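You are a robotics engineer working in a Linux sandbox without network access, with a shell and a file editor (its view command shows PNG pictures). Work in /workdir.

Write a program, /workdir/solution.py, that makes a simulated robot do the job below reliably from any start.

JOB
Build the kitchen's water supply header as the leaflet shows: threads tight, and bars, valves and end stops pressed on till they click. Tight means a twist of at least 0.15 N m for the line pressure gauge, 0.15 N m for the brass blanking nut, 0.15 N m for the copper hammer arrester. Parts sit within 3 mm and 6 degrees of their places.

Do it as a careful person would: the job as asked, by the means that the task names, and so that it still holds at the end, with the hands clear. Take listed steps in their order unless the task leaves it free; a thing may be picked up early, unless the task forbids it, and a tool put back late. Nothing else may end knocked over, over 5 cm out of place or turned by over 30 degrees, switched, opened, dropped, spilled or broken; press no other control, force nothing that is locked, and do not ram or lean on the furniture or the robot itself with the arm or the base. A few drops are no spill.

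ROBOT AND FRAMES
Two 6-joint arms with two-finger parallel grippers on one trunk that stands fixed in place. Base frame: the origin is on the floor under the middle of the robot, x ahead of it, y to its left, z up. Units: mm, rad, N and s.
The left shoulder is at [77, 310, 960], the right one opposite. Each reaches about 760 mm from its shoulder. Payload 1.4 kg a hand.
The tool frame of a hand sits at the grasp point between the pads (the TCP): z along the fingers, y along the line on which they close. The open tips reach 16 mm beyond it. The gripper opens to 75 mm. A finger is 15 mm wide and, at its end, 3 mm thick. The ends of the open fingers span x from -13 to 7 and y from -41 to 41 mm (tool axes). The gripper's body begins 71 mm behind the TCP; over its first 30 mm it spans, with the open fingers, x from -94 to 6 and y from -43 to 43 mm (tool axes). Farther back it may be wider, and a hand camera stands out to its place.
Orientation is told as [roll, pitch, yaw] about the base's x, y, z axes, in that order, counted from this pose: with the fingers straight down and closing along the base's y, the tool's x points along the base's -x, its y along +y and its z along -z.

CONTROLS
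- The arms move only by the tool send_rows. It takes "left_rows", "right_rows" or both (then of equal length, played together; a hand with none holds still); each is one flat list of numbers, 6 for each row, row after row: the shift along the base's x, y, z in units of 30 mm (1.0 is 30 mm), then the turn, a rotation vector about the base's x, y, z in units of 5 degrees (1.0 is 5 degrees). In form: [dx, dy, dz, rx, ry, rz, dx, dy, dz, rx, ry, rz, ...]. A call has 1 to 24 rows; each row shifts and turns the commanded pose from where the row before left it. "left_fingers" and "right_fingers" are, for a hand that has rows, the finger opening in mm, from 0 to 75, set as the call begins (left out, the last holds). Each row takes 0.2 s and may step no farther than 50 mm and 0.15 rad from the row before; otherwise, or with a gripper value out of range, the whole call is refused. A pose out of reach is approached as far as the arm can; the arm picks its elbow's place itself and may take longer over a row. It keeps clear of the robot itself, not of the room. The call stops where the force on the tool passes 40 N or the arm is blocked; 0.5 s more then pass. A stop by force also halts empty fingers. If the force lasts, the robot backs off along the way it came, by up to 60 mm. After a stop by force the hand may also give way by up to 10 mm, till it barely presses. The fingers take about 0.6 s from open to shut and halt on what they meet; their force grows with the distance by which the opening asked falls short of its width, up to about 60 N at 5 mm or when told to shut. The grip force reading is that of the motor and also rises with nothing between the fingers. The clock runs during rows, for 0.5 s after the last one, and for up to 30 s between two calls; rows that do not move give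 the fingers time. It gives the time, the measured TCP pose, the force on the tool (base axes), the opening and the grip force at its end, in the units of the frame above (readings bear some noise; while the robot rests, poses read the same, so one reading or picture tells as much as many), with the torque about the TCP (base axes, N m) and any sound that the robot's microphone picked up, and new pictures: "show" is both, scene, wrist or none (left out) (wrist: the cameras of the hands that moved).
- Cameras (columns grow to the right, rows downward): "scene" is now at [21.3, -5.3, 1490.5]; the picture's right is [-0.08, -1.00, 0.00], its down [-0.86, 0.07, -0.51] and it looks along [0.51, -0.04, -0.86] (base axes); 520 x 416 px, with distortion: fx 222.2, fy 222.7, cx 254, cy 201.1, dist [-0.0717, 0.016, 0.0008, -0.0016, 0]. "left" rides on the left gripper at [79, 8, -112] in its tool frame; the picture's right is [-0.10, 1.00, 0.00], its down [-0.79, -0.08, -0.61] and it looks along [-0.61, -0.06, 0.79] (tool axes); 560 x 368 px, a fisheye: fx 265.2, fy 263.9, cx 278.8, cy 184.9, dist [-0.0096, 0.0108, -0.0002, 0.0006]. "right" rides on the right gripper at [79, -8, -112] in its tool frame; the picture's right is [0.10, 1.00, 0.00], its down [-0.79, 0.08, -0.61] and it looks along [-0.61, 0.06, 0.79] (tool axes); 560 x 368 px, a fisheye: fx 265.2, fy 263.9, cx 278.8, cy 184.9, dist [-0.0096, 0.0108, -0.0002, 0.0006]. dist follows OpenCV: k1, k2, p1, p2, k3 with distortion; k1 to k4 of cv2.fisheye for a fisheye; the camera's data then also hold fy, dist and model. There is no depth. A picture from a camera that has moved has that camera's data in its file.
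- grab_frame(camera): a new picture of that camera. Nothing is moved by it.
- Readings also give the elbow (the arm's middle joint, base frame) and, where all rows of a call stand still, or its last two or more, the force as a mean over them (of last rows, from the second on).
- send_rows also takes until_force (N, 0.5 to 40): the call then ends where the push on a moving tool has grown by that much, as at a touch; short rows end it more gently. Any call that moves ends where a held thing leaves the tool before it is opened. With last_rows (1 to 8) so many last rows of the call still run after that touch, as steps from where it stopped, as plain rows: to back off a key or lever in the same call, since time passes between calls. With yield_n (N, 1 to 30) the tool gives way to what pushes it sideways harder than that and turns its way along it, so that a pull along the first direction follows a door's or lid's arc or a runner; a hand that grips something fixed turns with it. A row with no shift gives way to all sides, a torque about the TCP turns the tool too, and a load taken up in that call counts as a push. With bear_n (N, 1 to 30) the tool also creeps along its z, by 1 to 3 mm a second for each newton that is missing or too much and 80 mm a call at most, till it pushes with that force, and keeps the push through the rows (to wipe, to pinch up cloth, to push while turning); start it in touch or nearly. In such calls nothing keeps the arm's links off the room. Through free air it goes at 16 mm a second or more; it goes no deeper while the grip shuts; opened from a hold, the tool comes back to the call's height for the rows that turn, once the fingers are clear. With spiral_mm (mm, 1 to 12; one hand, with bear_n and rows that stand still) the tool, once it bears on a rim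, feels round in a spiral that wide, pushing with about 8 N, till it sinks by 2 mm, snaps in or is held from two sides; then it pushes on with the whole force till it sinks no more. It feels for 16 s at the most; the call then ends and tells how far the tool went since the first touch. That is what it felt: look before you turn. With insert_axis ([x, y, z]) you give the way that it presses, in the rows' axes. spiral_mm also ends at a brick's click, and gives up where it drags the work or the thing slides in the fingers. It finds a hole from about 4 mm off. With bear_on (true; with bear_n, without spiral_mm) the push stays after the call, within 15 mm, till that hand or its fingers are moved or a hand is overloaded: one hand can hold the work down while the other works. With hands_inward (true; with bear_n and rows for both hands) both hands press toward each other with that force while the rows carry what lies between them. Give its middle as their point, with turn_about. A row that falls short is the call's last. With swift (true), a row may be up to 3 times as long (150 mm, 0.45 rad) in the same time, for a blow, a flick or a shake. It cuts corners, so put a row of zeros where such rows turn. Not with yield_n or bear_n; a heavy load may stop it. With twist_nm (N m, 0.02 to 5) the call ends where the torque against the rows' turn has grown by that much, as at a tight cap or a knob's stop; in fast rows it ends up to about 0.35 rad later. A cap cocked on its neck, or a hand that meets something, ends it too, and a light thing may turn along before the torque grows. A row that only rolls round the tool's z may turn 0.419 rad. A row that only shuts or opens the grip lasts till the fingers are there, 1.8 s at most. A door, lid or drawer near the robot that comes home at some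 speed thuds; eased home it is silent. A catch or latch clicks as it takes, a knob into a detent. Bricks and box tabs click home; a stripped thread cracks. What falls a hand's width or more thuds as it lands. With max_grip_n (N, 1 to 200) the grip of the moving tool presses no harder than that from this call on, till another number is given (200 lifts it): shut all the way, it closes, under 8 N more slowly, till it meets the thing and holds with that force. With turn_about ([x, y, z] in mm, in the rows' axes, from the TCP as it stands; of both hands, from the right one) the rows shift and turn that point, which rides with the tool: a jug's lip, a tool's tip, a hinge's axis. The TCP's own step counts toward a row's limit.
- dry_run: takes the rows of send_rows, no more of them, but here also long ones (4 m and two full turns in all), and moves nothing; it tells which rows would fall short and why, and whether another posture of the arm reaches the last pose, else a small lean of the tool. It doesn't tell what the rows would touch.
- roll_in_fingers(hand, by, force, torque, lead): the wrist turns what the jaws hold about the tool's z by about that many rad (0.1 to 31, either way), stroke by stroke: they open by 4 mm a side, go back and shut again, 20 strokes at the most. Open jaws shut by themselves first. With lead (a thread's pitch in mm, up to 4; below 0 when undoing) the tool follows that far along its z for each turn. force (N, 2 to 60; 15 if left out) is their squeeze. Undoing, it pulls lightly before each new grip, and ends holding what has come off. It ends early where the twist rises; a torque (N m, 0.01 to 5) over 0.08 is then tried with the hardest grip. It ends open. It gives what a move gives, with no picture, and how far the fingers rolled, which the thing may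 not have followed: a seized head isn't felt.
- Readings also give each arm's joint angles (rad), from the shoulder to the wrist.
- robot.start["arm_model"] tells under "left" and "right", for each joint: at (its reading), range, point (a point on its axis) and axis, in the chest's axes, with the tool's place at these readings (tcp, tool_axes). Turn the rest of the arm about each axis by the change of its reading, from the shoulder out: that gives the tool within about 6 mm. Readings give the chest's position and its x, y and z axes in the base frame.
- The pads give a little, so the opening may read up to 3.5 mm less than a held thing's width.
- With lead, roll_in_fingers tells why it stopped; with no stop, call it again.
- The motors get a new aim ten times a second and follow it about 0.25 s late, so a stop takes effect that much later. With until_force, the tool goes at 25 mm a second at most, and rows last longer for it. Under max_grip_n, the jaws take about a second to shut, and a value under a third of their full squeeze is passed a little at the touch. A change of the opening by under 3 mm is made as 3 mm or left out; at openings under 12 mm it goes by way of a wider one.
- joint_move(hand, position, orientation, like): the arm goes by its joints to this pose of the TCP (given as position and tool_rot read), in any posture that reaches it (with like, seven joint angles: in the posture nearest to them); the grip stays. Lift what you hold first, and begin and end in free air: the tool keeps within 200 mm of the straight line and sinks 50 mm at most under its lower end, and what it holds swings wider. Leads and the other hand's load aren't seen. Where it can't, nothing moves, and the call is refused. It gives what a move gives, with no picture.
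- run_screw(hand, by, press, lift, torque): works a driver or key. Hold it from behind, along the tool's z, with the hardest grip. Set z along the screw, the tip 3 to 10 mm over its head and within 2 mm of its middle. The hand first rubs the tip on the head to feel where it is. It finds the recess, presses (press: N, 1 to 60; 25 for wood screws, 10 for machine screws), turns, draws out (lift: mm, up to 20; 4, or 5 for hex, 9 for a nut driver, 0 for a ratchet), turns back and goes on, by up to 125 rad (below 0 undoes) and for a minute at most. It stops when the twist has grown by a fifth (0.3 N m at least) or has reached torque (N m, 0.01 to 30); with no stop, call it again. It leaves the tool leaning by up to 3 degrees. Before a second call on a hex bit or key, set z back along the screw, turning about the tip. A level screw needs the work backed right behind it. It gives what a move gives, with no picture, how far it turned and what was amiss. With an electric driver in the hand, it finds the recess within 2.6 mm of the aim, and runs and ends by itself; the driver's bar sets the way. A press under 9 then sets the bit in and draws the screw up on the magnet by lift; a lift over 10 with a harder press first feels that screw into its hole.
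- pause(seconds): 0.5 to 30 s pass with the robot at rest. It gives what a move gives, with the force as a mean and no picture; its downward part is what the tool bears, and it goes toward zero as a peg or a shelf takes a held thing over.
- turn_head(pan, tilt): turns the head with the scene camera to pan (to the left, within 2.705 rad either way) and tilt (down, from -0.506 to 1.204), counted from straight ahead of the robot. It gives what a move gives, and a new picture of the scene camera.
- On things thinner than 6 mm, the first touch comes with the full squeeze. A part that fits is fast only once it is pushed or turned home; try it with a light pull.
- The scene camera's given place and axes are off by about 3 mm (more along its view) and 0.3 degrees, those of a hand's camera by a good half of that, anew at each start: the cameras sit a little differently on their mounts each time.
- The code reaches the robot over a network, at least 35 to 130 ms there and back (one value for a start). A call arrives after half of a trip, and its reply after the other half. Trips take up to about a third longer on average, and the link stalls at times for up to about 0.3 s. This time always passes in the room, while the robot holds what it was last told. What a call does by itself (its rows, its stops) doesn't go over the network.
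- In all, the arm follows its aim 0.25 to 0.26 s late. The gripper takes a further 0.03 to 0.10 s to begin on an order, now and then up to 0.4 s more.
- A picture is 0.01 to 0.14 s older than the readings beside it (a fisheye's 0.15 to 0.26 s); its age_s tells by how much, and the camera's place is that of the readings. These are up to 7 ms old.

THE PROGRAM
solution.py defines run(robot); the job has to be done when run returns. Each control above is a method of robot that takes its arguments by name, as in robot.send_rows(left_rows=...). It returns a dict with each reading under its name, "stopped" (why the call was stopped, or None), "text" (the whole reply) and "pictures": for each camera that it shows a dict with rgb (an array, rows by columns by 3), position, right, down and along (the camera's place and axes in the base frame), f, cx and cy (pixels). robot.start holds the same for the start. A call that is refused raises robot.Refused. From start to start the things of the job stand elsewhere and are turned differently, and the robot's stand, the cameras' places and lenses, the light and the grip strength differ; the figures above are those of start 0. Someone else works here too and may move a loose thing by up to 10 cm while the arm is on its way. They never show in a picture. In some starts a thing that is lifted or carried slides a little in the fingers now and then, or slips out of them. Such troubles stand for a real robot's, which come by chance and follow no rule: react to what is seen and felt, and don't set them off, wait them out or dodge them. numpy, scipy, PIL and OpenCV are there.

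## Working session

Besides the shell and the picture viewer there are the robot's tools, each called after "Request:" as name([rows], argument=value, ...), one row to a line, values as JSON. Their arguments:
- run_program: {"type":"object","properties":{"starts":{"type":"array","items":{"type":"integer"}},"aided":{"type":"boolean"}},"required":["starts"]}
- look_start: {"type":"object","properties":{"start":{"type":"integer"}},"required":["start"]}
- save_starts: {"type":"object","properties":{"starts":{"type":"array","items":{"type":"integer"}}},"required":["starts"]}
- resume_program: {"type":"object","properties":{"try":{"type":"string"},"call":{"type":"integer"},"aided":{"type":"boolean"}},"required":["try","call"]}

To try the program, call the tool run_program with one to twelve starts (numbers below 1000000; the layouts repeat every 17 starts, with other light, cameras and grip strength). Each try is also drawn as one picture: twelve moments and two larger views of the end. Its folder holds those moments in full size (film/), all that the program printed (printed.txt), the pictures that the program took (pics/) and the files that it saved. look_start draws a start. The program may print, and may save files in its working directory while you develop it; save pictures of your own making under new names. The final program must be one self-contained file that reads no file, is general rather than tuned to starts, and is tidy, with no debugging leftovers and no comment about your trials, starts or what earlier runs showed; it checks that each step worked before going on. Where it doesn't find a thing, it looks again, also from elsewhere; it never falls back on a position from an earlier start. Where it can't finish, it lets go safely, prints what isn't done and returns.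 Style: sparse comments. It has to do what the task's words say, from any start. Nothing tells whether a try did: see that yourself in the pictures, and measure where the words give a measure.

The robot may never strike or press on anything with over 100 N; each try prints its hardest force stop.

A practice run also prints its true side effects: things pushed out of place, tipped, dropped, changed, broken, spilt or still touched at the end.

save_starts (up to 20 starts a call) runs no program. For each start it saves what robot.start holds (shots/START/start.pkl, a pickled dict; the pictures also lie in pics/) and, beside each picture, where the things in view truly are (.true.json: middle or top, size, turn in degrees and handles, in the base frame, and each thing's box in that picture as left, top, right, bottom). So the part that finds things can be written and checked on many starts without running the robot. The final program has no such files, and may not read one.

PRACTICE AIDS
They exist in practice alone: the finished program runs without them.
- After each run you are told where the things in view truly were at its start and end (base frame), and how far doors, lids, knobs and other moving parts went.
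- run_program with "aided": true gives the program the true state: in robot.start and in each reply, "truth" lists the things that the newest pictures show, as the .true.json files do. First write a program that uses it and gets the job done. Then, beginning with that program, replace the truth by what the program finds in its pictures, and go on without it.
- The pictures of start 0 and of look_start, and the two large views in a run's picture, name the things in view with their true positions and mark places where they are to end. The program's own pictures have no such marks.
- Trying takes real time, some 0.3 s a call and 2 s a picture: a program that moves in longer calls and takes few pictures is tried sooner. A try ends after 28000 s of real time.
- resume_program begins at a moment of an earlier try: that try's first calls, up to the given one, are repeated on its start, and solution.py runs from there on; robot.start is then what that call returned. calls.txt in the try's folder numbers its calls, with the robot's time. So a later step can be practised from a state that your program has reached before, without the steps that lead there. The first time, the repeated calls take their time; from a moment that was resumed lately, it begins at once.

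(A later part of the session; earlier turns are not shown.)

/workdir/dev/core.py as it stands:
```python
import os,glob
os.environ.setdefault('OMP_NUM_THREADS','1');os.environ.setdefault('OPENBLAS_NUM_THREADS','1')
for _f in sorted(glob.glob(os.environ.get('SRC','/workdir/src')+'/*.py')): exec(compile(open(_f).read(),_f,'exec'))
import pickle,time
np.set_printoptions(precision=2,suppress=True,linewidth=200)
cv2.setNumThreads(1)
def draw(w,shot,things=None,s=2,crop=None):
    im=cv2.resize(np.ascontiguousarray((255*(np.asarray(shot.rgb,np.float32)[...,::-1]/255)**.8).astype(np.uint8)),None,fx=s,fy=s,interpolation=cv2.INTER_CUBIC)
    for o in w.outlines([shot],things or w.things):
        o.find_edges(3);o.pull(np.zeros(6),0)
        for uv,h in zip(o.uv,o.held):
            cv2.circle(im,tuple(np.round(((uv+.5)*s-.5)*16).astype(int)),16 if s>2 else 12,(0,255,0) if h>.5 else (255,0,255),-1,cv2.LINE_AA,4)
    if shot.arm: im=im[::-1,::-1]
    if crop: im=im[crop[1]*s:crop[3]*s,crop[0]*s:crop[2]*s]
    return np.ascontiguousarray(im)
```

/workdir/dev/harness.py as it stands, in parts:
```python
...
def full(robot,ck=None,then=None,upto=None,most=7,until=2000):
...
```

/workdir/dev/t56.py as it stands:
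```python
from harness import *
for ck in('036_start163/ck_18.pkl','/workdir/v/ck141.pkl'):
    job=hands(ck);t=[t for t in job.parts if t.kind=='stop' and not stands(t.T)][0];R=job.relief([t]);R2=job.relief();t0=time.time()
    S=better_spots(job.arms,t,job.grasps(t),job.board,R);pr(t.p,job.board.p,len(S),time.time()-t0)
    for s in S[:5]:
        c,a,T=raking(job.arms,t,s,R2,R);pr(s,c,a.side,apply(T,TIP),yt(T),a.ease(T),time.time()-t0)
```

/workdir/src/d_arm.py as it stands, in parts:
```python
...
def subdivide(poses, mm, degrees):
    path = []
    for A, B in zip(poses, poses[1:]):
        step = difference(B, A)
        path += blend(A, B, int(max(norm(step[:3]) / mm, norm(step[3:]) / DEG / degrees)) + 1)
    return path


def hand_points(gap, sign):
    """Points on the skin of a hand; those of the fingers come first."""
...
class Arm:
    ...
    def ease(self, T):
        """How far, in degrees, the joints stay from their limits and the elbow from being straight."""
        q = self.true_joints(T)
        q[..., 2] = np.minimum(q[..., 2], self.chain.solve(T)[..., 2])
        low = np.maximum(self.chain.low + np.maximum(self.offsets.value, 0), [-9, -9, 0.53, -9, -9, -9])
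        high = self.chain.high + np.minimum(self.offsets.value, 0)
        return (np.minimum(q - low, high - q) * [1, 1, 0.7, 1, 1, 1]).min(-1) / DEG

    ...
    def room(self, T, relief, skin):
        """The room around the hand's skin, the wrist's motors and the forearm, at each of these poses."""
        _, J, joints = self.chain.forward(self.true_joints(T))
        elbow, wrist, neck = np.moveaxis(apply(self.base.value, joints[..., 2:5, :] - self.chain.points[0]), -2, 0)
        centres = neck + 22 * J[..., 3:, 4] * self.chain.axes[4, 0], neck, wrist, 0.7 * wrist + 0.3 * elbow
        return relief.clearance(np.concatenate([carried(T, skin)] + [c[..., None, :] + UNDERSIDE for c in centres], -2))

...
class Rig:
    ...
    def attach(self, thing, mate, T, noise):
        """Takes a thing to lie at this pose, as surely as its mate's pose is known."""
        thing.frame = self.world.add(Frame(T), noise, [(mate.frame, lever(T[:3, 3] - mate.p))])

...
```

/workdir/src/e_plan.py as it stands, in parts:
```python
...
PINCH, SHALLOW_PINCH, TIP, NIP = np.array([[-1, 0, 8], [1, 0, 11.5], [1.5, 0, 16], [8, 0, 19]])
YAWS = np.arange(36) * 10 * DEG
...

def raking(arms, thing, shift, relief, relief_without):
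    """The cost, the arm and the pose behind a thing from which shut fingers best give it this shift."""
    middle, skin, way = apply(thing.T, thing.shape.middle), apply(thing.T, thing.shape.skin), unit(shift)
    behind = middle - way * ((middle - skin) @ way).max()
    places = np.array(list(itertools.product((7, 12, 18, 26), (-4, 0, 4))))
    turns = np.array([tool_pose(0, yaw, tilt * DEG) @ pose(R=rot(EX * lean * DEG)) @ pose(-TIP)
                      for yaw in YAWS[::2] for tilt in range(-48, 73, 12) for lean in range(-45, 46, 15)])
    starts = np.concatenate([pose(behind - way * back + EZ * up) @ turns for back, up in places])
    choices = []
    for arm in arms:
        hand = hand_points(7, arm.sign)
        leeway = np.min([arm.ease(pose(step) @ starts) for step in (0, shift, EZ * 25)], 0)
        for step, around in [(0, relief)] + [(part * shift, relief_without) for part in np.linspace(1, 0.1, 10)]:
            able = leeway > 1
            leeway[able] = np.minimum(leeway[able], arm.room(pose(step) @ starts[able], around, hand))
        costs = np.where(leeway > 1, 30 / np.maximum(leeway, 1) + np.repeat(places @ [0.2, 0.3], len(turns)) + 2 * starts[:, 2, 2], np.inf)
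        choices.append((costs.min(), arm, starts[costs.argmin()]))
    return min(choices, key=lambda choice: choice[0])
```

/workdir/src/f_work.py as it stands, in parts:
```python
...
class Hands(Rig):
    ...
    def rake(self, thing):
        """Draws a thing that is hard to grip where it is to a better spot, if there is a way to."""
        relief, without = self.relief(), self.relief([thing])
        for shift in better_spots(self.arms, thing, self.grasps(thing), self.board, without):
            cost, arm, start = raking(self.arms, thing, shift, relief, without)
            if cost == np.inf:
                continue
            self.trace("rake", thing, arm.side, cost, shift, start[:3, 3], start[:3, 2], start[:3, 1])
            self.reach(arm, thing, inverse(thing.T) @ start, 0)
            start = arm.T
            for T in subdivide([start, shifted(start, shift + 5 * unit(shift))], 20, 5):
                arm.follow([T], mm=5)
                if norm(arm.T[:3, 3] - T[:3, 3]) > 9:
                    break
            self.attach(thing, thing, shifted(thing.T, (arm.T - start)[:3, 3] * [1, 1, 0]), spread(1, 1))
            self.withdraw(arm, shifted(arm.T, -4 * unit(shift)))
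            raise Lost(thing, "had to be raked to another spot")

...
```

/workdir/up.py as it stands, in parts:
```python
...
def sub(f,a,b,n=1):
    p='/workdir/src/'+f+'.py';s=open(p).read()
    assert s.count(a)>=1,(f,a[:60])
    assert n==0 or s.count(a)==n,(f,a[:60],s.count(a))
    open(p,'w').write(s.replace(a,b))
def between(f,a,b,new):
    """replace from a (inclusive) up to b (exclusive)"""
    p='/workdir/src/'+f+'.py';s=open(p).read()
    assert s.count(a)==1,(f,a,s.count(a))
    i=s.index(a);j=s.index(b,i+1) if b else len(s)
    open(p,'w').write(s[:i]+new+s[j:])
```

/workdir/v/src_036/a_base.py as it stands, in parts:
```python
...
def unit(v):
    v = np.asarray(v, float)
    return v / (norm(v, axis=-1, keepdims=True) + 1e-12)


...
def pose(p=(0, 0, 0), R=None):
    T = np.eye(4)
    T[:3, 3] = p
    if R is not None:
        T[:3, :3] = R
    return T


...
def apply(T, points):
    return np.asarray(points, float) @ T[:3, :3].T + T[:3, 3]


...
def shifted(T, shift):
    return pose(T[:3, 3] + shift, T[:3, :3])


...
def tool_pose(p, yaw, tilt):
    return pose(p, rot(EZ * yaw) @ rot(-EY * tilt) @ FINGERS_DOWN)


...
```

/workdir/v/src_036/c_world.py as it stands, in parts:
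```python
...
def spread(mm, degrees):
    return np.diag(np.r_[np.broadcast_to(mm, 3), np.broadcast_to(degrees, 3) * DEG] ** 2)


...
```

```bash
cd /workdir; cat > /tmp/e.py <<'EOF'
from up import *
between('e_plan','def raking(',None,'''def raking(arms, thing, shift, relief, relief_without):
    """The cost, the arm, the pose behind a thing and the sweep by which shut fingers best give it this shift."""
    middle, skin, way = apply(thing.T, thing.shape.middle), apply(thing.T, thing.shape.skin), unit(shift)
    behind = middle - way * ((middle - skin) @ way).max()
    places = np.array(list(itertools.product((7, 12, 18, 26), (-4, 0, 4))))
    turns = np.array([tool_pose(0, yaw, tilt * DEG) @ pose(R=rot(EX * lean * DEG)) @ pose(-TIP)
                      for yaw in YAWS[::2] for tilt in range(-48, 73, 12) for lean in range(-45, 46, 15)])
    starts = np.concatenate([pose(behind - way * back + EZ * up) @ turns for back, up in places])
    sweeps = np.repeat([pose(shift + way * (back - 4)) - pose() for back, _ in places], len(turns), 0)
    choices = []
    for arm in arms:
        hand = hand_points(7, arm.sign)
        leeway = np.min([arm.ease(tools) for tools in (starts, starts + sweeps, pose(EZ * 25) @ starts)], 0)
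        for part in np.r_[0, np.linspace(1, 0.1, 10)]:
            able = leeway > 1
            leeway[able] = np.minimum(leeway[able], arm.room((starts + part * sweeps)[able], relief_without if part else relief, hand))
        costs = np.where(leeway > 1, 30 / np.maximum(leeway, 1) + np.repeat(places @ [0.2, 0.3], len(turns)) + 2 * starts[:, 2, 2], np.inf)
        choices.append((costs.min(), arm, starts[costs.argmin()], sweeps[costs.argmin(), :3, 3]))
    return min(choices, key=lambda choice: choice[0])
''')
sub('f_work','cost, arm, start = raking(','cost, arm, start, sweep = raking(')
sub('f_work','for T in subdivide([start, shifted(start, shift + 5 * unit(shift))], 20, 5):','for T in subdivide([start, shifted(start, sweep + 4 * unit(sweep))], 20, 5):')
sub('f_work','self.attach(thing, thing, shifted(thing.T, (arm.T - start)[:3, 3] * [1, 1, 0]), spread(1, 1))','self.attach(thing, thing, shifted(thing.T, (arm.T - start)[:3, 3] * [1, 1, 0] + shift - sweep), spread(1, 1))')
EOF
python3 /tmp/e.py 2>&1 || PYTHONPATH=. python3 /tmp/e.py; tail -22 src/e_plan.py | head -5; sed -i 's/c,a,T=raking/c,a,T,sw=raking/; s/pr(s,c,a.side/pr(s,sw,c,a.side/' dev/t56.py; cd dev; python3 t56.py; python3 mock.py 025_start74/ck_stock.pkl 2>&1 | grep -E "Error|line|^[a-z]" | head; cat ../src/g_find.py
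```

```text
    return [shift for cost, shift in sorted(found, key=lambda spot: spot[0]) if cost < np.inf]


def raking(arms, thing, shift, relief, relief_without):
    """The cost, the arm, the pose behind a thing and the sweep by which shut fingers best give it this shift."""
[602.8 231.5 751.4] [541.1  49.  757.1] 6 0.3
[-23.8   7.7   0. ] [-26.6   8.7   0. ] inf left [611.1 225.9 747.6] (-37, -58, 28) -36.8 0.6
[-57.1  18.5   0. ] [-59.9  19.5   0. ] inf left [611.1 225.9 747.6] (-37, -58, 28) -36.8 0.9
[-20.2  14.7   0. ] [-22.7  16.5   0. ] inf left [609.6 218.5 747.6] (-37, -58, 28) -37.0 1.1
[-25.   0.   0.] [-39.   0.   0.] 9.0 left [622.  232.8 747.6] (-94, 25, 14) 13.9 1.4
[-60.   0.   0.] [-74.   0.   0.] 9.0 left [622.  232.8 747.6] (-94, 25, 14) 13.9 1.7
[643.4 308.5 751.5] [535.5 104.  757.1] 6 0.3
[-60.   0.   0.] [-63.   0.   0.] inf left [662.7 295.5 747.6] (-37, -58, 28) -33.6 0.5
[-20.2  14.7   0. ] [-22.7  16.5   0. ] inf left [661.8 282.2 747.6] (-37, -58, 28) -34.0 0.7
[-115.    0.    0.] [-118.    0.    0.] inf left [662.7 295.5 747.6] (-37, -58, 28) -33.6 0.9
[-23.8   7.7   0. ] [-26.6   8.7   0. ] inf left [664.1 288.8 747.6] (-37, -58, 28) -33.8 1.1
[-25.   0.   0.] [-28.   0.   0.] inf left [662.7 295.5 747.6] (-37, -58, 28) -33.6 1.3
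something is in the way at the gauge
# ---------------------------------------------------------------- finding

GRID = np.stack(np.meshgrid(np.arange(250, 790, 5.0), np.arange(-680, 681, 5.0), [0], indexing="ij"), -1).reshape(-1, 3)
FLATS = ("board", "tray")
HEAD_VIEWS = ((0, 0.95), (0.3, 1.1), (-0.3, 0.85))
BOARD_VIEWS = ((-60, 90, 172, -30, 12), (10, 60, 142, -55, 42), (30, 70, 122, 5, 42), (-20, 10, 102, -25, 30), (-170, 130, 122, -45, 5))
TRAY_VIEWS = ((40, -10, 150, -30, 35), (30, 30, 150, 30, 30), (-70, 20, 150, 0, 5), (-140, -40, 130, 25, 0), (-110, 90, 130, -30, 5))
SLOTS = list(zip(np.linspace(-112, 112, 5), ("red", "blue", "blue", "red", "blue")))
TRAY_SEATS = (
    [("bar", "red", upright([10, 70, 0.5])), ("arrester", "", upright([84.3, -2, 0.4]))]
    + [("stop", "", upright([x, -72, 0.4])) for x, _ in SLOTS],
    [("bar", "blue", upright([10.3, -70.3, 0.6]))]
    + [("valve", colour, upright([x + 0.4, 2, 0.4], -np.pi / 2)) for x, colour in SLOTS]
    + [("pipe", colour, upright([x, 68, 0])) for x, colour in SLOTS])


def attitudes(thing):
    """The ways in which a thing may rest, with its first mark over the origin."""
    yaws = np.arange(-12, 13, 4) * DEG if thing.kind in FLATS else YAWS if thing.kind == "bar" else [0]
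    turns = [rot(EZ * yaw) for yaw in yaws]
    if thing.kind == "bar":
        turns += [turn @ rot(EX * side * np.pi / 2) for turn in turns for side in (1, -1)]
    elif thing.kind not in FLATS:
        tips, yaws = ((66, 90), YAWS[::3]) if thing.kind == "gauge" else ((90,), YAWS[:18:3])
        turns += [rot(EZ * yaw) @ rot(EY * tip * DEG) @ rot(EZ * np.pi / 2) for yaw in yaws for tip in tips]
        turns += [rot(EX * np.pi)] * (thing.kind == "gauge")
    return [pose([*-(R @ thing.shape.marks[0][1])[:2], -(thing.shape.corners @ R[2]).min()], R) for R in turns]


def variants(thing, T):
    """The poses that fill about the same room as this one."""
    spins = dict(valve=YAWS[::3], nut=YAWS[:6:3], gauge=YAWS[:6:3], arrester=YAWS[:6:3]).get(thing.kind, [0])
    one_way = thing.kind in ("valve", "gauge", "bar") or thing.kind == "arrester" and stands(T)
    poses = [end @ upright(0, spin) for end in ([T] if one_way else [T, end_over_end(thing, T)]) for spin in spins]
    return [T for T in poses if not would_roll(thing, T)]


class Colours:
    """What a shot shows of each paint, outside of the things that are known."""

    def __init__(self, shot, world):
        self.shot, self.view, self.maps = shot, inverse(shot.camera()[0]), {}
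        self.open = np.ones(shot.rgb.shape[:2], np.uint8)
        for _, shape, T in world.scenery(shot):
            for corners, (_, paint, *_) in zip(shape.parts, shape.solids):
                X = apply(T, (corners[:, None] + corners).reshape(-1, 3) / 2 if len(corners) == 8 else corners)
                if paint not in (PAINT["wood"], PAINT["green"]) and (X[:, 2] > 5).any():
                    cv2.fillConvexPoly(self.open, cv2.convexHull(np.round(shot.lens.project(X[X[:, 2] > 5])).astype(np.int32)), 0)
        self.open = cv2.erode(self.open, np.ones((3, 3), np.uint8))
        self.tints = cv2.GaussianBlur(colour_features(shot.rgb), (0, 0), 1.5 if shot.arm else 0.6)
        seen, rows, columns = self.pixels(GRID[::7] + EZ * BENCH_HEIGHT)
        around = self.tints[rows[seen], columns[seen]]
        around = around[norm(around - TINTS[PAINT["bench"]], axis=1) < 0.3]
        self.bench = np.median(np.vstack([around, TINTS[PAINT["bench"]]]), 0)

    def pixels(self, points):
        X = apply(self.view, points)
        uv = self.shot.lens.project(X)
        seen = self.shot.shows(uv) & (X[..., 2] > 5)
        columns, rows = np.moveaxis(np.round(uv * seen[..., None]).astype(int), -1, 0)
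        return seen & (self.open[rows, columns] > 0), rows, columns

    def likeness(self, paint, points):
        if paint not in self.maps:
            neutral = paint in (PAINT["white"], PAINT["black"])
            weights = np.float32([1, 1, 1 if neutral else 0.3])
            want, step = (TINTS[paint] - TINTS[PAINT["bench"]]) * weights, (self.tints - self.bench) * weights
            along = step @ unit(want)
            self.maps[paint] = (np.clip(2 * along / norm(want) - 0.3, 0, 1)
                                * np.clip(5 * along / (norm(step, axis=2) + 1e-6) - 3.6, 0, 1)).astype(np.float32)
            if neutral:
                greenness = -self.tints[..., 0] - np.minimum(self.tints[..., 1], 0)
                self.maps[paint] *= np.clip(2 - 13 * greenness, 0, 1)
        seen, rows, columns = self.pixels(points)
        return np.array([self.maps[paint][rows, columns] * seen, seen])


def colour_votes(thing, colours, floor):
    """Poses of a thing for which the shots show its paints, each with a score; the best first."""
    def score(marks, T, cells):
        like, seen = sum(np.max([c.likeness(paint, cells + apply(T, point)) for paint in paints], 0)
                         for c in colours for paints, point in marks)
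        return like / (seen + 0.5 * len(marks))

    marks, votes, likely = thing.shape.marks, [], {}
    halo = [(marks[0][0], point) for point in RING[::3] * (thing.shape.reach + 15)]
    for number, T in enumerate(attitudes(thing)):
        height = round(apply(T, marks[0][1])[2] / 4)
        if height not in likely:
            first = score(marks[:1], T, floor)
            likely[height] = floor[np.argsort(-first)[:min(1500, (first > 0.1).sum())]]
        cells = likely[height]
        scores = score(marks, T, cells) - score(halo, pose(apply(T, thing.shape.middle) * [1, 1, 0]), cells)
        votes += [(s, number, shifted(T, cell)) for s, cell in zip(scores, cells) if s > 0.12]
    return sorted(votes, key=lambda vote: -vote[0])


def candidates(thing, colours, floor):
    """The best poses of a thing by colour, spot by spot."""
    votes = colour_votes(thing, colours, floor)
    middles = np.reshape([apply(T, thing.shape.middle)[:2] for *_, T in votes], (-1, 2))
    left = np.ones(len(votes), bool)
    while left.any():
        top = left.argmax()
        near = left & (norm(middles - middles[top], axis=1) < max(22, 0.7 * thing.shape.reach))
        left &= ~near
        poses = {}
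        for i in np.flatnonzero(near):
            if votes[i][0] > 0.7 * votes[top][0]:
                poses.setdefault(votes[i][1], votes[i][2])
        yield apply(votes[top][2], thing.shape.middle), list(poses.values())


def merit(sightings):
    return sum(s.held - 0.3 * s.count for s in sightings)


def convincing(sightings):
    return [s for s in sightings if s.held > 0.35 * s.count]


def new_thing(kind, colour="", frame=None):
    return Thing(kind, colour, SHAPES[kind](colour) if colour else SHAPES[kind](), frame)


class Finder(Hands):
    def floor(self):
        """The grid of spots, each at the height of the bench, tray or board there."""
        x, y, _ = (GRID - self.board.p).T
        grid = GRID[(x > -255) & (x < np.where(abs(y) < 455, 150, 230)) & (abs(y) < 600)] + EZ * BENCH_HEIGHT
        for flat in (t for t in self.world.things if t.kind in FLATS):
            grid[(abs(apply(inverse(flat.T), grid)) < flat.shape.parts[0].max(0))[:, :2].all(1), 2] = flat.p[2]
        return grid

    def find_flat(self, shots, kind, shape, seats=()):
        """Finds the board or a tray in the last overview; a tray comes with the parts that it should hold."""
        world, shot, fits = self.world, shots[-1], []
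        spots = candidates(Thing(kind, "", shape), [Colours(shot, world)], GRID + EZ * BENCH_HEIGHT)
        for _, (T, *_) in itertools.islice(spots, 3):
            things = [Thing(kind, "", shape, world.add(Frame(T), spread([12, 12, 0.7], [0.05, 0.05, 3])))]
            for part, colour, seat in seats:
                link = things[0].frame, lever(T[:3, :3] @ seat[:3, 3])
                doubt = spread([0.8, 0.8, 0.3], [0.1, 0.1, 0.3 if part == "bar" else 15])
                things.append(new_thing(part, colour, world.add(Frame(T @ seat), doubt, [link])))
            fits.append((things, world.match([shot], things, (3, 1.5))))
        things, sightings = max(fits, key=lambda fit: merit(fit[1]), default=((), ()))
        self.trace("flat", things[0], [round(quality(f[1]) * 100) for f in fits])
        if quality(sightings) > 0.35:
            world.things += things
            world.accept(convincing(sightings))
        self.settle(shots)
        return quality(sightings) > 0.35

    def learn(self, shot, widths=()):
        self.world.accept(convincing(self.world.match([shot], self.world.things, widths)))

    def review(self, shots):
        """Fits everything to all these shots anew, and drops the parts that they don't show."""
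        world = self.world
        found = [s for shot in shots for s in world.match([shot], world.things)]
        for thing in world.things[:]:
            q = quality([s for s in found if s.thing is thing and s.shot.arm])
            self.trace("review", thing, round(q * 100))
            if thing.kind not in FLATS and q < 0.42:
                world.things.remove(thing)
        world.sightings = []
        world.accept([s for s in convincing(found) if s.thing in world.things])
        self.settle(shots)

    def survey(self):
        """Finds the board and the trays, and learns the arms' errors from close views of them."""
        for arm in self.arms:
            arm.follow([shifted(arm.T, EZ * max(0, 950 - arm.T[2, 3])), arm.home])
        flats = [("board", board_shape()), *(("tray", tray_shape(i), TRAY_SEATS[i]) for i in (0, 1))]
        shots = []
        for view in HEAD_VIEWS:
            if flats:
                shots.append(self.overview(*view))
            while flats and self.find_flat(shots, *flats[0]):
                flats.pop(0)
        if flats:
            raise Trouble(f"a {flats[0][0]} is nowhere in sight")
        trays = [t for t in self.world.things if t.kind == "tray"]
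        for arm in self.arms:
            tray = max(trays, key=lambda t: arm.sign * t.p[1])
            for middle, views in ((self.board.p, BOARD_VIEWS), (tray.p, TRAY_VIEWS)):
                for x, y, z, yaw, tilt in views:
                    poses = (tool_pose(middle + [x, arm.sign * y, z], arm.sign * yaw * DEG, t * DEG) for t in range(tilt, 66, 5))
                    for T in itertools.islice((T for T in poses if arm.ease(T) > 7), 1):
                        arm.follow([T], rest=1)
                        shots.append(self.shoot(arm))
                        self.learn(shots[-1], (6, 3, 1.5))
            arm.follow([arm.home])
        self.review(shots)
        return shots

    def viewpoints(self, point):
        """An arm, and two poses from which its camera has a close, free view of a point."""
        relief = self.relief()
        ways = np.array(list(itertools.product((0, 45, 90), np.arange(0, 51, 5) * DEG, YAWS)))
        poses = np.array([tool_pose(point, yaw, tilt) @ pose([-20, 0, -100 - 25 * tilt - extra]) for extra, tilt, yaw in ways])
        choices = []
        for arm in self.arms:
            eyes = (poses @ arm.given_mount)[:, :3, 3]
            costs = ways[:, 0] / 60 + ways[:, 1] ** 2 + 3 * relief.hides(point, eyes)
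            costs[(arm.ease(poses) < 3) | (arm.room(poses, relief, arm.skin(75)) < 15)] = np.inf
            first = costs.argmin()
            again = costs + 3 * np.maximum(1 - norm(eyes - eyes[first], axis=1) / 150, 0)
            choices.append((costs.min() + again.min(), arm, poses[[first, again.argmin()]]))
        cost, arm, views = min(choices, key=lambda choice: choice[0])
        return arm, views if np.isfinite(cost) else []

    def close_shots(self, point, count=2):
        arm, views = self.viewpoints(point)
        shots = []
        for T in views[:count]:
            self.clear_for(arm)
            arm.go(T, self.relief(), 75)
            shots.append(self.shoot(arm))
            self.learn(shots[-1])
        return shots

    def fit(self, thing, poses, shots, widths):
        """Fits a thing's outline from each of these poses; gives the best pose, its frame and its sightings."""
        fits = []
        for T in poses:
            if abs(T[2, 2]) > 0.99 and thing.kind != "bar":
                doubt = spread([3, 3, 0.7], [0.3, 0.3, 15])
            else:
                arm = lever(-T[:3, :3] @ thing.shape.middle)
                doubt = arm @ spread([4, 4, 3], 5 if thing.kind == "bar" else 12) @ arm.T
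            thing.frame = self.world.add(Frame(T), doubt)
            found = self.world.match(shots, [thing], widths)
            fits.append((found[0].shot.camera()[0] @ found[0].T if found else T, thing.frame, found))
        return max(fits, key=lambda fit: merit(fit[2]))

    def make_out(self, thing, poses, shots):
        T, *_ = self.fit(thing, poses, shots, (3, 1.5))
        return self.fit(thing, variants(thing, T), shots, (1.5,))[1:]

    def take_in(self, thing, poses, shots):
        """Tells if these close shots show the thing at one of these poses, and takes it in if so."""
        thing.frame, found = self.make_out(thing, poses, shots)
        twin = dict(nut="stop", stop="nut").get(thing.kind)
        rival = self.make_out(new_thing(twin), poses, shots)[1] if twin and quality(found) > 0.46 else []
        self.trace("examine", thing, thing.p, thing.T[:3, 2], len(poses), round(quality(found) * 100), round(merit(found)), round(merit(rival)))
        seen = quality(found) > 0.46 and merit(found) > max(merit(rival), 15)
        if seen:
            self.world.things.append(thing)
            self.world.accept(found)
        return seen

    def spots(self, thing, shots, point, radius, count):
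        """The likeliest spots for a thing around a point, by the colours in these shots."""
        floor = self.floor()
        floor = floor[norm((floor - point)[:, :2], axis=1) < radius + thing.shape.reach]
        return list(itertools.islice(candidates(thing, [Colours(s, self.world) for s in shots], floor), count)) if shots else []

    def searches(self):
        """Sets of shots of the whole bench, each more thorough than the last."""
        for view in HEAD_VIEWS[:2]:
            for arm in self.arms:
                self.go_home(arm)
            yield [self.overview(*view)]
        for side, x in itertools.product((1, -1), (-160, 30)):
            yield [shot for y in (40, 200, 360, 500)
                   for shot in self.close_shots(np.array([self.board.p[0] + x, side * y, BENCH_HEIGHT + 20]), 1)]

    def search(self, thing, shots, centre, radius):
        """Examines the likeliest spots for a thing: around the centre in these shots, and then everywhere."""
        tried = []
        for wide in itertools.chain([shots], self.searches()):
            for point, _ in self.spots(thing, wide, centre, radius, 3):
                if all(norm(point - other) > 20 for other in tried):
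                    tried.append(point)
                    close = self.close_shots(point)
                    seen = any(self.take_in(thing, poses, close) for _, poses in self.spots(thing, close, point, 30, 2))
                    self.settle(shots)
                    if seen:
                        return
            radius = np.inf
        thing.frame = None
        raise Trouble(f"the {thing.name} can't be found")

    def find(self, thing, shots=()):
        """Looks for a thing, first where it was last seen."""
        axis = np.zeros(3)
        if thing.frame:
            last = thing.T
            axis, centre = last[:3, 2], apply(last, thing.shape.middle)
            shots = self.close_shots(centre)
            if not (shots and self.take_in(thing, [last], shots)):
                self.search(thing, shots, centre, 130)
        else:
            self.search(thing, shots, self.board.p, np.inf)
        # A valve looks alike at both ends; they are still known if it has only rolled or been shifted.
        if thing.kind == "valve" and abs(thing.T[:3, 2] @ axis) < 0.85:
            self.unknown_ends.add(thing)
        elif thing.kind == "valve" and thing.T[:3, 2] @ axis < 0:
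            self.swap_ends(thing)
        self.settle(shots)
```

```bash
cd /workdir; rm -rf v/src_038; cp -r src v/src_038; cat > solution.py <<'EOF'
import sys; sys.path.insert(0,'/workdir/dev')
from harness import *
def run(robot): full(robot,most=9,until=2600)
EOF
df -h /workdir | tail -1; du -sh runs
```

```text
/dev/vda        252G  6.1G   76G   8% /
4.2G	runs
```

Request:
run_program(starts=[170,171,172,174,175,179,182,184], aided=true)

```text
start 170: the program ran to its end; ended at 1463 s after 894 calls; force stops 0; side effects: none; picture: runs/038_start170/film.png
truly, at the start (base frame, mm): red test pipe middle [367.0, -225.0, 787.0], turned -91.0 degrees; red test pipe middle [535.0, -227.0, 787.0], turned -91.0 degrees; blue test pipe middle [423.0, -226.0, 787.0], turned -91.0 degrees; blue test pipe middle [591.0, -228.0, 787.0], turned -91.0 degrees; blue test pipe middle [479.0, -226.0, 787.0], turned -91.0 degrees; red header bar middle [461.0, 421.0, 773.0], turned 6.0 degrees; red push-fit valve middle [319.0, -287.0, 755.0], turned -164.0 degrees; brass end stop middle [365.0, 268.0, 763.0], turned -84.0 degrees; red push-fit valve middle [535.0, -299.0, 779.0], turned -1.0 degrees; brass end stop middle [532.0, 285.0, 763.0], turned -84.0 degrees; blue header bar middle [477.0, -364.0, 773.0], turned -1.0 degrees; blue push-fit valve middle [423.0, -298.0, 779.0], turned -1.0 degrees; brass end stop middle [420.0, 274.0, 763.0], turned -84.0 degrees; blue push-fit valve middle [591.0, -300.0, 779.0], turned -1.0 degrees; brass end stop middle [588.0, 290.0, 763.0], turned -84.0 degrees; blue push-fit valve middle [479.0, -298.0, 779.0], turned -1.0 degrees
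truly, at the end (base frame, mm): red test pipe middle [588.0, 29.0, 868.0], turned -71.0 degrees; red test pipe middle [588.0, 90.0, 868.0], turned -139.0 degrees; blue test pipe middle [489.0, 30.0, 868.0], turned -38.0 degrees; blue test pipe middle [488.0, 90.0, 868.0], turned -62.0 degrees; blue test pipe middle [488.0, -30.0, 868.0], turned -48.0 degrees; red header bar middle [588.0, 11.0, 789.0], turned -90.0 degrees; red push-fit valve middle [582.0, 90.0, 823.0], turned -90.0 degrees; brass end stop middle [488.0, 90.0, 900.0], turned 28.0 degrees; red push-fit valve middle [582.0, 30.0, 823.0], turned -90.0 degrees; brass end stop middle [588.0, 90.0, 900.0], turned -139.0 degrees; blue header bar middle [488.0, 11.0, 789.0], turned -90.0 degrees; blue push-fit valve middle [482.0, 30.0, 823.0], turned -90.0 degrees; brass end stop middle [489.0, 30.0, 900.0], turned -40.0 degrees; blue push-fit valve middle [482.0, 90.0, 823.0], turned -90.0 degrees; brass end stop middle [488.0, -30.0, 900.0], turned -109.0 degrees; blue push-fit valve middle [482.0, -30.0, 823.0], turned -91.0 degrees
DONE 20 of 20 t 1463.0 cpu 99 real 1354 MB 329

start 171: the program ran to its end; ended at 1352 s after 820 calls; force stops 0; side effects: none; picture: runs/038_start171/film.png
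truly, at the start (base frame, mm): red test pipe middle [373.0, -218.0, 787.0], turned -97.0 degrees; red test pipe middle [540.0, -238.0, 787.0], turned -97.0 degrees; blue test pipe middle [428.0, -225.0, 787.0], turned -97.0 degrees; blue test pipe middle [595.0, -245.0, 787.0], turned -97.0 degrees; blue test pipe middle [484.0, -231.0, 787.0], turned -97.0 degrees; red header bar middle [456.0, 388.0, 773.0], turned 1.0 degrees; red push-fit valve middle [364.0, -289.0, 779.0], turned -7.0 degrees; brass end stop middle [348.0, 244.0, 763.0], turned -89.0 degrees; red push-fit valve middle [531.0, -309.0, 779.0], turned -7.0 degrees; brass end stop middle [516.0, 248.0, 763.0], turned -89.0 degrees; blue header bar middle [467.0, -368.0, 773.0], turned -7.0 degrees; blue push-fit valve middle [420.0, -296.0, 779.0], turned -7.0 degrees; brass end stop middle [404.0, 245.0, 763.0], turned -89.0 degrees; blue push-fit valve middle [587.0, -316.0, 779.0], turned -7.0 degrees; brass end stop middle [572.0, 249.0, 763.0], turned -89.0 degrees; blue push-fit valve middle [475.0, -303.0, 779.0], turned -7.0 degrees
truly, at the end (base frame, mm): red test pipe middle [588.0, 30.0, 868.0], turned -69.0 degrees; red test pipe middle [588.0, 90.0, 868.0], turned -156.0 degrees; blue test pipe middle [488.0, 30.0, 868.0], turned -33.0 degrees; blue test pipe middle [488.0, 89.0, 868.0], turned -79.0 degrees; blue test pipe middle [488.0, -30.0, 868.0], turned -57.0 degrees; red header bar middle [588.0, 11.0, 789.0], turned -90.0 degrees; red push-fit valve middle [582.0, 90.0, 823.0], turned -91.0 degrees; brass end stop middle [488.0, 89.0, 900.0], turned 161.0 degrees; red push-fit valve middle [582.0, 30.0, 823.0], turned -91.0 degrees; brass end stop middle [488.0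, -30.0, 900.0], turned -87.0 degrees; blue header bar middle [488.0, 11.0, 789.0], turned -90.0 degrees; blue push-fit valve middle [482.0, 30.0, 823.0], turned -90.0 degrees; brass end stop middle [488.0, 30.0, 900.0], turned -41.0 degrees; blue push-fit valve middle [482.0, 90.0, 823.0], turned -91.0 degrees; brass end stop middle [588.0, 30.0, 900.0], turned -98.0 degrees; blue push-fit valve middle [482.0, -30.0, 823.0], turned -91.0 degrees
DONE 20 of 20 t 1351.7 cpu 82 real 1268 MB 351

start 172: the program ran to its end; ended at 1399 s after 857 calls; force stops 0; side effects: none; picture: runs/038_start172/film.png
truly, at the start (base frame, mm): red test pipe middle [376.0, -206.0, 787.0], turned -95.0 degrees; red test pipe middle [543.0, -221.0, 787.0], turned -95.0 degrees; blue test pipe middle [432.0, -211.0, 787.0], turned -95.0 degrees; blue test pipe middle [599.0, -227.0, 787.0], turned -95.0 degrees; blue test pipe middle [488.0, -216.0, 787.0], turned -95.0 degrees; red header bar middle [467.0, 409.0, 773.0], turned 1.0 degrees; red push-fit valve middle [356.0, -267.0, 763.0], turned 171.0 degrees; brass end stop middle [359.0, 265.0, 763.0], turned -89.0 degrees; red push-fit valve middle [537.0, -293.0, 779.0], turned -5.0 degrees; brass end stop middle [527.0, 268.0, 763.0], turned -89.0 degrees; blue header bar middle [474.0, -353.0, 773.0], turned -5.0 degrees; blue push-fit valve middle [425.0, -283.0, 779.0], turned -5.0 degrees; brass end stop middle [415.0, 266.0, 763.0], turned -89.0 degrees; blue push-fit valve middle [593.0, -298.0, 779.0], turned -5.0 degrees; brass end stop middle [583.0, 270.0, 763.0], turned -89.0 degrees; blue push-fit valve middle [481.0, -288.0, 779.0], turned -5.0 degrees
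truly, at the end (base frame, mm): red test pipe middle [588.0, 80.0, 868.0], turned -60.0 degrees; red test pipe middle [588.0, 140.0, 868.0], turned -141.0 degrees; blue test pipe middle [488.0, 20.0, 868.0], turned -36.0 degrees; blue test pipe middle [488.0, 80.0, 868.0], turned -68.0 degrees; blue test pipe middle [488.0, 140.0, 868.0], turned -142.0 degrees; red header bar middle [588.0, 61.0, 789.0], turned -90.0 degrees; red push-fit valve middle [582.0, 140.0, 823.0], turned -90.0 degrees; brass end stop middle [488.0, 140.0, 900.0], turned -163.0 degrees; red push-fit valve middle [582.0, 80.0, 823.0], turned -92.0 degrees; brass end stop middle [588.0, 80.0, 900.0], turned -139.0 degrees; blue header bar middle [488.0, 61.0, 789.0], turned -90.0 degrees; blue push-fit valve middle [482.0, 80.0, 823.0], turned -91.0 degrees; brass end stop middle [488.0, 80.0, 900.0], turned -38.0 degrees; blue push-fit valve middle [482.0, 140.0, 823.0], turned -92.0 degrees; brass end stop middle [488.0, 20.0, 900.0], turned -126.0 degrees; blue push-fit valve middle [482.0, 20.0, 823.0], turned -90.0 degrees
DONE 20 of 20 t 1399.0 cpu 93 real 1302 MB 327

start 174: the program ran to its end; ended at 1493 s after 901 calls; force stops 1, the hardest at 40 N; side effects: none; picture: runs/038_start174/film.png
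truly, at the start (base frame, mm): red test pipe middle [368.0, -292.0, 787.0], turned -87.0 degrees; red test pipe middle [536.0, -283.0, 787.0], turned -87.0 degrees; blue test pipe middle [424.0, -289.0, 787.0], turned -87.0 degrees; blue test pipe middle [592.0, -280.0, 787.0], turned -87.0 degrees; blue test pipe middle [480.0, -286.0, 787.0], turned -87.0 degrees; red header bar middle [479.0, 325.0, 773.0], turned 0.0 degrees; red push-fit valve middle [354.0, -351.0, 763.0], turned -177.0 degrees; brass end stop middle [330.0, 136.0, 753.0], turned 56.0 degrees; red push-fit valve middle [540.0, -355.0, 779.0], turned 3.0 degrees; brass end stop middle [536.0, 183.0, 763.0], turned -90.0 degrees; blue header bar middle [487.0, -424.0, 773.0], turned 3.0 degrees; blue push-fit valve middle [428.0, -361.0, 779.0], turned 3.0 degrees; brass end stop middle [424.0, 183.0, 763.0], turned -90.0 degrees; blue push-fit valve middle [596.0, -352.0, 779.0], turned 3.0 degrees; brass end stop middle [592.0, 183.0, 763.0], turned -90.0 degrees; blue push-fit valve middle [484.0, -358.0, 779.0], turned 3.0 degrees
truly, at the end (base frame, mm): red test pipe middle [588.0, -20.0, 868.0], turned -130.0 degrees; red test pipe middle [588.0, 40.0, 868.0], turned -127.0 degrees; blue test pipe middle [488.0, -20.0, 868.0], turned -45.0 degrees; blue test pipe middle [488.0, 39.0, 868.0], turned -76.0 degrees; blue test pipe middle [489.0, -80.0, 868.0], turned -69.0 degrees; red header bar middle [588.0, -39.0, 789.0], turned -90.0 degrees; red push-fit valve middle [582.0, 40.0, 823.0], turned -90.0 degrees; brass end stop middle [488.0, -20.0, 900.0], turned 35.0 degrees; red push-fit valve middle [582.0, -20.0, 823.0], turned -90.0 degrees; brass end stop middle [588.0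, 40.0, 900.0], turned -67.0 degrees; blue header bar middle [488.0, -39.0, 789.0], turned -90.0 degrees; blue push-fit valve middle [482.0, -20.0, 823.0], turned -90.0 degrees; brass end stop middle [588.0, -20.0, 900.0], turned -115.0 degrees; blue push-fit valve middle [482.0, 40.0, 823.0], turned -89.0 degrees; brass end stop middle [488.0, 39.0, 900.0], turned -110.0 degrees; blue push-fit valve middle [482.0, -80.0, 823.0], turned -90.0 degrees
#776 the stop isn't where it was
DONE 20 of 20 t 1493.0 cpu 108 real 1382 MB 314

start 175: the program ran to its end; ended at 1578 s after 948 calls; force stops 0; side effects: none; picture: runs/038_start175/film.png
truly, at the start (base frame, mm): red test pipe middle [354.0, -190.0, 787.0], turned -85.0 degrees; red test pipe middle [521.0, -177.0, 787.0], turned -85.0 degrees; blue test pipe middle [410.0, -185.0, 787.0], turned -85.0 degrees; blue test pipe middle [577.0, -172.0, 787.0], turned -85.0 degrees; blue test pipe middle [466.0, -181.0, 787.0], turned -85.0 degrees; red header bar middle [494.0, 473.0, 773.0], turned 2.0 degrees; red push-fit valve middle [341.0, -249.0, 763.0], turned 163.0 degrees; brass end stop middle [387.0, 328.0, 763.0], turned -88.0 degrees; red push-fit valve middle [527.0, -248.0, 779.0], turned 5.0 degrees; brass end stop middle [555.0, 332.0, 763.0], turned -88.0 degrees; blue header bar middle [474.0, -358.0, 770.0], turned -10.0 degrees; blue push-fit valve middle [416.0, -257.0, 779.0], turned 5.0 degrees; brass end stop middle [443.0, 329.0, 763.0], turned -88.0 degrees; blue push-fit valve middle [583.0, -244.0, 779.0], turned 5.0 degrees; brass end stop middle [611.0, 334.0, 763.0], turned -88.0 degrees; blue push-fit valve middle [471.0, -253.0, 779.0], turned 5.0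 degrees
truly, at the end (base frame, mm): red test pipe middle [588.0, 130.0, 868.0], turned -41.0 degrees; red test pipe middle [588.0, 189.0, 868.0], turned -37.0 degrees; blue test pipe middle [488.0, 129.0, 868.0], turned -49.0 degrees; blue test pipe middle [488.0, 190.0, 868.0], turned -110.0 degrees; blue test pipe middle [489.0, 70.0, 868.0], turned -2.0 degrees; red header bar middle [588.0, 111.0, 789.0], turned -90.0 degrees; red push-fit valve middle [582.0, 190.0, 823.0], turned -90.0 degrees; brass end stop middle [488.0, 129.0, 900.0], turned 160.0 degrees; red push-fit valve middle [582.0, 130.0, 823.0], turned -89.0 degrees; brass end stop middle [489.0, 70.0, 900.0], turned -114.0 degrees; blue header bar middle [488.0, 111.0, 789.0], turned -90.0 degrees; blue push-fit valve middle [482.0, 70.0, 823.0], turned -90.0 degrees; brass end stop middle [588.0, 189.0, 900.0], turned -173.0 degrees; blue push-fit valve middle [482.0, 190.0, 823.0], turned -89.0 degrees; brass end stop middle [488.0, 190.0, 900.0], turned -113.0 degrees; blue push-fit valve middle [482.0, 130.0, 823.0], turned -90.0 degrees
DONE 20 of 20 t 1578.1 cpu 112 real 1446 MB 404

start 179: the program ran to its end; ended at 1621 s after 1015 calls; force stops 0; side effects: none; picture: runs/038_start179/film.png
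truly, at the start (base frame, mm): red test pipe middle [410.0, -193.0, 787.0], turned -95.0 degrees; red test pipe middle [577.0, -208.0, 787.0], turned -95.0 degrees; blue test pipe middle [466.0, -198.0, 787.0], turned -95.0 degrees; blue test pipe middle [633.0, -213.0, 787.0], turned -95.0 degrees; blue test pipe middle [521.0, -203.0, 787.0], turned -95.0 degrees; red header bar middle [522.0, 412.0, 773.0], turned -2.0 degrees; red push-fit valve middle [403.0, -264.0, 779.0], turned -5.0 degrees; brass end stop middle [407.0, 274.0, 763.0], turned -92.0 degrees; red push-fit valve middle [570.0, -280.0, 779.0], turned -5.0 degrees; brass end stop middle [575.0, 269.0, 763.0], turned -92.0 degrees; blue header bar middle [508.0, -340.0, 773.0], turned -5.0 degrees; blue push-fit valve middle [459.0, -270.0, 779.0], turned -5.0 degrees; brass end stop middle [463.0, 272.0, 763.0], turned -92.0 degrees; blue push-fit valve middle [626.0, -285.0, 779.0], turned -5.0 degrees; brass end stop middle [687.0, 263.0, 752.0], turned 94.0 degrees; blue push-fit valve middle [515.0, -275.0, 779.0], turned -5.0 degrees
truly, at the end (base frame, mm): red test pipe middle [638.0, 80.0, 868.0], turned -68.0 degrees; red test pipe middle [639.0, 140.0, 868.0], turned -60.0 degrees; blue test pipe middle [538.0, 80.0, 868.0], turned -126.0 degrees; blue test pipe middle [538.0, 140.0, 868.0], turned -92.0 degrees; blue test pipe middle [538.0, 19.0, 868.0], turned -45.0 degrees; red header bar middle [638.0, 61.0, 789.0], turned -90.0 degrees; red push-fit valve middle [632.0, 80.0, 823.0], turned -90.0 degrees; brass end stop middle [538.0, 19.0, 900.0], turned -47.0 degrees; red push-fit valve middle [632.0, 140.0, 823.0], turned -90.0 degrees; brass end stop middle [638.0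, 80.0, 900.0], turned -68.0 degrees; blue header bar middle [538.0, 61.0, 789.0], turned -90.0 degrees; blue push-fit valve middle [532.0, 20.0, 823.0], turned -91.0 degrees; brass end stop middle [538.0, 80.0, 900.0], turned -58.0 degrees; blue push-fit valve middle [532.0, 140.0, 823.0], turned -89.0 degrees; brass end stop middle [538.0, 140.0, 900.0], turned 178.0 degrees; blue push-fit valve middle [532.0, 80.0, 823.0], turned -90.0 degrees
#989 the stop has to be taken another way
DONE 20 of 20 t 1621.0 cpu 108 real 1464 MB 308

start 182: the program ran to its end; ended at 1617 s after 929 calls; force stops 0; side effects: none; picture: runs/038_start182/film.png
truly, at the start (base frame, mm): red test pipe middle [401.0, -225.0, 787.0], turned -87.0 degrees; red test pipe middle [569.0, -217.0, 787.0], turned -87.0 degrees; blue test pipe middle [457.0, -222.0, 787.0], turned -87.0 degrees; blue test pipe middle [624.0, -214.0, 787.0], turned -87.0 degrees; blue test pipe middle [513.0, -219.0, 787.0], turned -87.0 degrees; red header bar middle [514.0, 393.0, 773.0], turned 1.0 degrees; red push-fit valve middle [367.0, -293.0, 754.0], turned 177.0 degrees; brass end stop middle [407.0, 249.0, 763.0], turned -89.0 degrees; red push-fit valve middle [572.0, -288.0, 779.0], turned 3.0 degrees; brass end stop middle [575.0, 253.0, 763.0], turned -89.0 degrees; blue header bar middle [519.0, -357.0, 773.0], turned 3.0 degrees; blue push-fit valve middle [460.0, -294.0, 779.0], turned 3.0 degrees; brass end stop middle [463.0, 250.0, 763.0], turned -89.0 degrees; blue push-fit valve middle [647.0, -278.0, 763.0], turned -1.0 degrees; brass end stop middle [631.0, 254.0, 763.0], turned -89.0 degrees; blue push-fit valve middle [516.0, -291.0, 779.0], turned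 3.0 degrees
truly, at the end (base frame, mm): red test pipe middle [638.0, 30.0, 868.0], turned -42.0 degrees; red test pipe middle [639.0, 89.0, 868.0], turned -124.0 degrees; blue test pipe middle [539.0, 30.0, 868.0], turned -8.0 degrees; blue test pipe middle [539.0, 90.0, 868.0], turned -71.0 degrees; blue test pipe middle [538.0, -30.0, 868.0], turned -79.0 degrees; red header bar middle [638.0, 11.0, 789.0], turned -90.0 degrees; red push-fit valve middle [632.0, 90.0, 823.0], turned -91.0 degrees; brass end stop middle [638.0, 30.0, 900.0], turned -159.0 degrees; red push-fit valve middle [632.0, 30.0, 823.0], turned -90.0 degrees; brass end stop middle [538.0, -30.0, 900.0], turned -108.0 degrees; blue header bar middle [538.0, 11.0, 789.0], turned -90.0 degrees; blue push-fit valve middle [532.0, 30.0, 823.0], turned -90.0 degrees; brass end stop middle [639.0, 89.0, 900.0], turned -175.0 degrees; blue push-fit valve middle [532.0, 90.0, 823.0], turned -90.0 degrees; brass end stop middle [539.0, 90.0, 900.0], turned -100.0 degrees; blue push-fit valve middle [532.0, -30.0, 823.0], turned -90.0 degrees
#463 the red valve hasn't clicked
DONE 20 of 20 t 1616.5 cpu 138 real 1483 MB 321

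start 184: the program ran to its end; ended at 1850 s after 1144 calls; force stops 1, the hardest at 40 N; side effects: none; picture: runs/038_start184/film.png
truly, at the start (base frame, mm): red test pipe middle [412.0, -184.0, 787.0], turned -88.0 degrees; red test pipe middle [580.0, -179.0, 787.0], turned -88.0 degrees; blue test pipe middle [468.0, -183.0, 787.0], turned -88.0 degrees; blue test pipe middle [636.0, -177.0, 787.0], turned -88.0 degrees; blue test pipe middle [524.0, -181.0, 787.0], turned -88.0 degrees; red header bar middle [546.0, 444.0, 773.0], turned -2.0 degrees; red push-fit valve middle [369.0, -259.0, 755.0], turned -165.0 degrees; brass end stop middle [377.0, 310.0, 752.0], turned 84.0 degrees; red push-fit valve middle [582.0, -251.0, 779.0], turned 2.0 degrees; brass end stop middle [599.0, 300.0, 763.0], turned -92.0 degrees; blue header bar middle [528.0, -319.0, 773.0], turned 2.0 degrees; blue push-fit valve middle [470.0, -255.0, 779.0], turned 2.0 degrees; brass end stop middle [487.0, 304.0, 763.0], turned -92.0 degrees; blue push-fit valve middle [638.0, -249.0, 779.0], turned 2.0 degrees; brass end stop middle [655.0, 298.0, 763.0], turned -92.0 degrees; blue push-fit valve middle [526.0, -253.0, 779.0], turned 2.0 degrees
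truly, at the end (base frame, mm): red test pipe middle [638.0, 80.0, 868.0], turned -44.0 degrees; red test pipe middle [638.0, 140.0, 868.0], turned -59.0 degrees; blue test pipe middle [539.0, 80.0, 868.0], turned -123.0 degrees; blue test pipe middle [539.0, 140.0, 868.0], turned -77.0 degrees; blue test pipe middle [538.0, 20.0, 868.0], turned -39.0 degrees; red header bar middle [638.0, 61.0, 789.0], turned -90.0 degrees; red push-fit valve middle [632.0, 140.0, 823.0], turned -91.0 degrees; brass end stop middle [539.0, 140.0, 900.0], turned -166.0 degrees; red push-fit valve middle [632.0, 80.0, 823.0], turned -90.0 degrees; brass end stop middle [638.0, 80.0, 900.0], turned -136.0 degrees; blue header bar middle [538.0, 61.0, 789.0], turned -90.0 degrees; blue push-fit valve middle [532.0, 20.0, 823.0], turned -91.0 degrees; brass end stop middle [539.0, 80.0, 900.0], turned -62.0 degrees; blue push-fit valve middle [532.0, 140.0, 823.0], turned -89.0 degrees; brass end stop middle [538.0, 19.0, 900.0], turned -129.0 degrees; blue push-fit valve middle [532.0, 80.0, 823.0], turned -90.0 degrees
#550 the red valve hasn't clicked
#552 the red valve has to be taken another way
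DONE 20 of 20 t 1849.7 cpu 161 real 1683 MB 319
```

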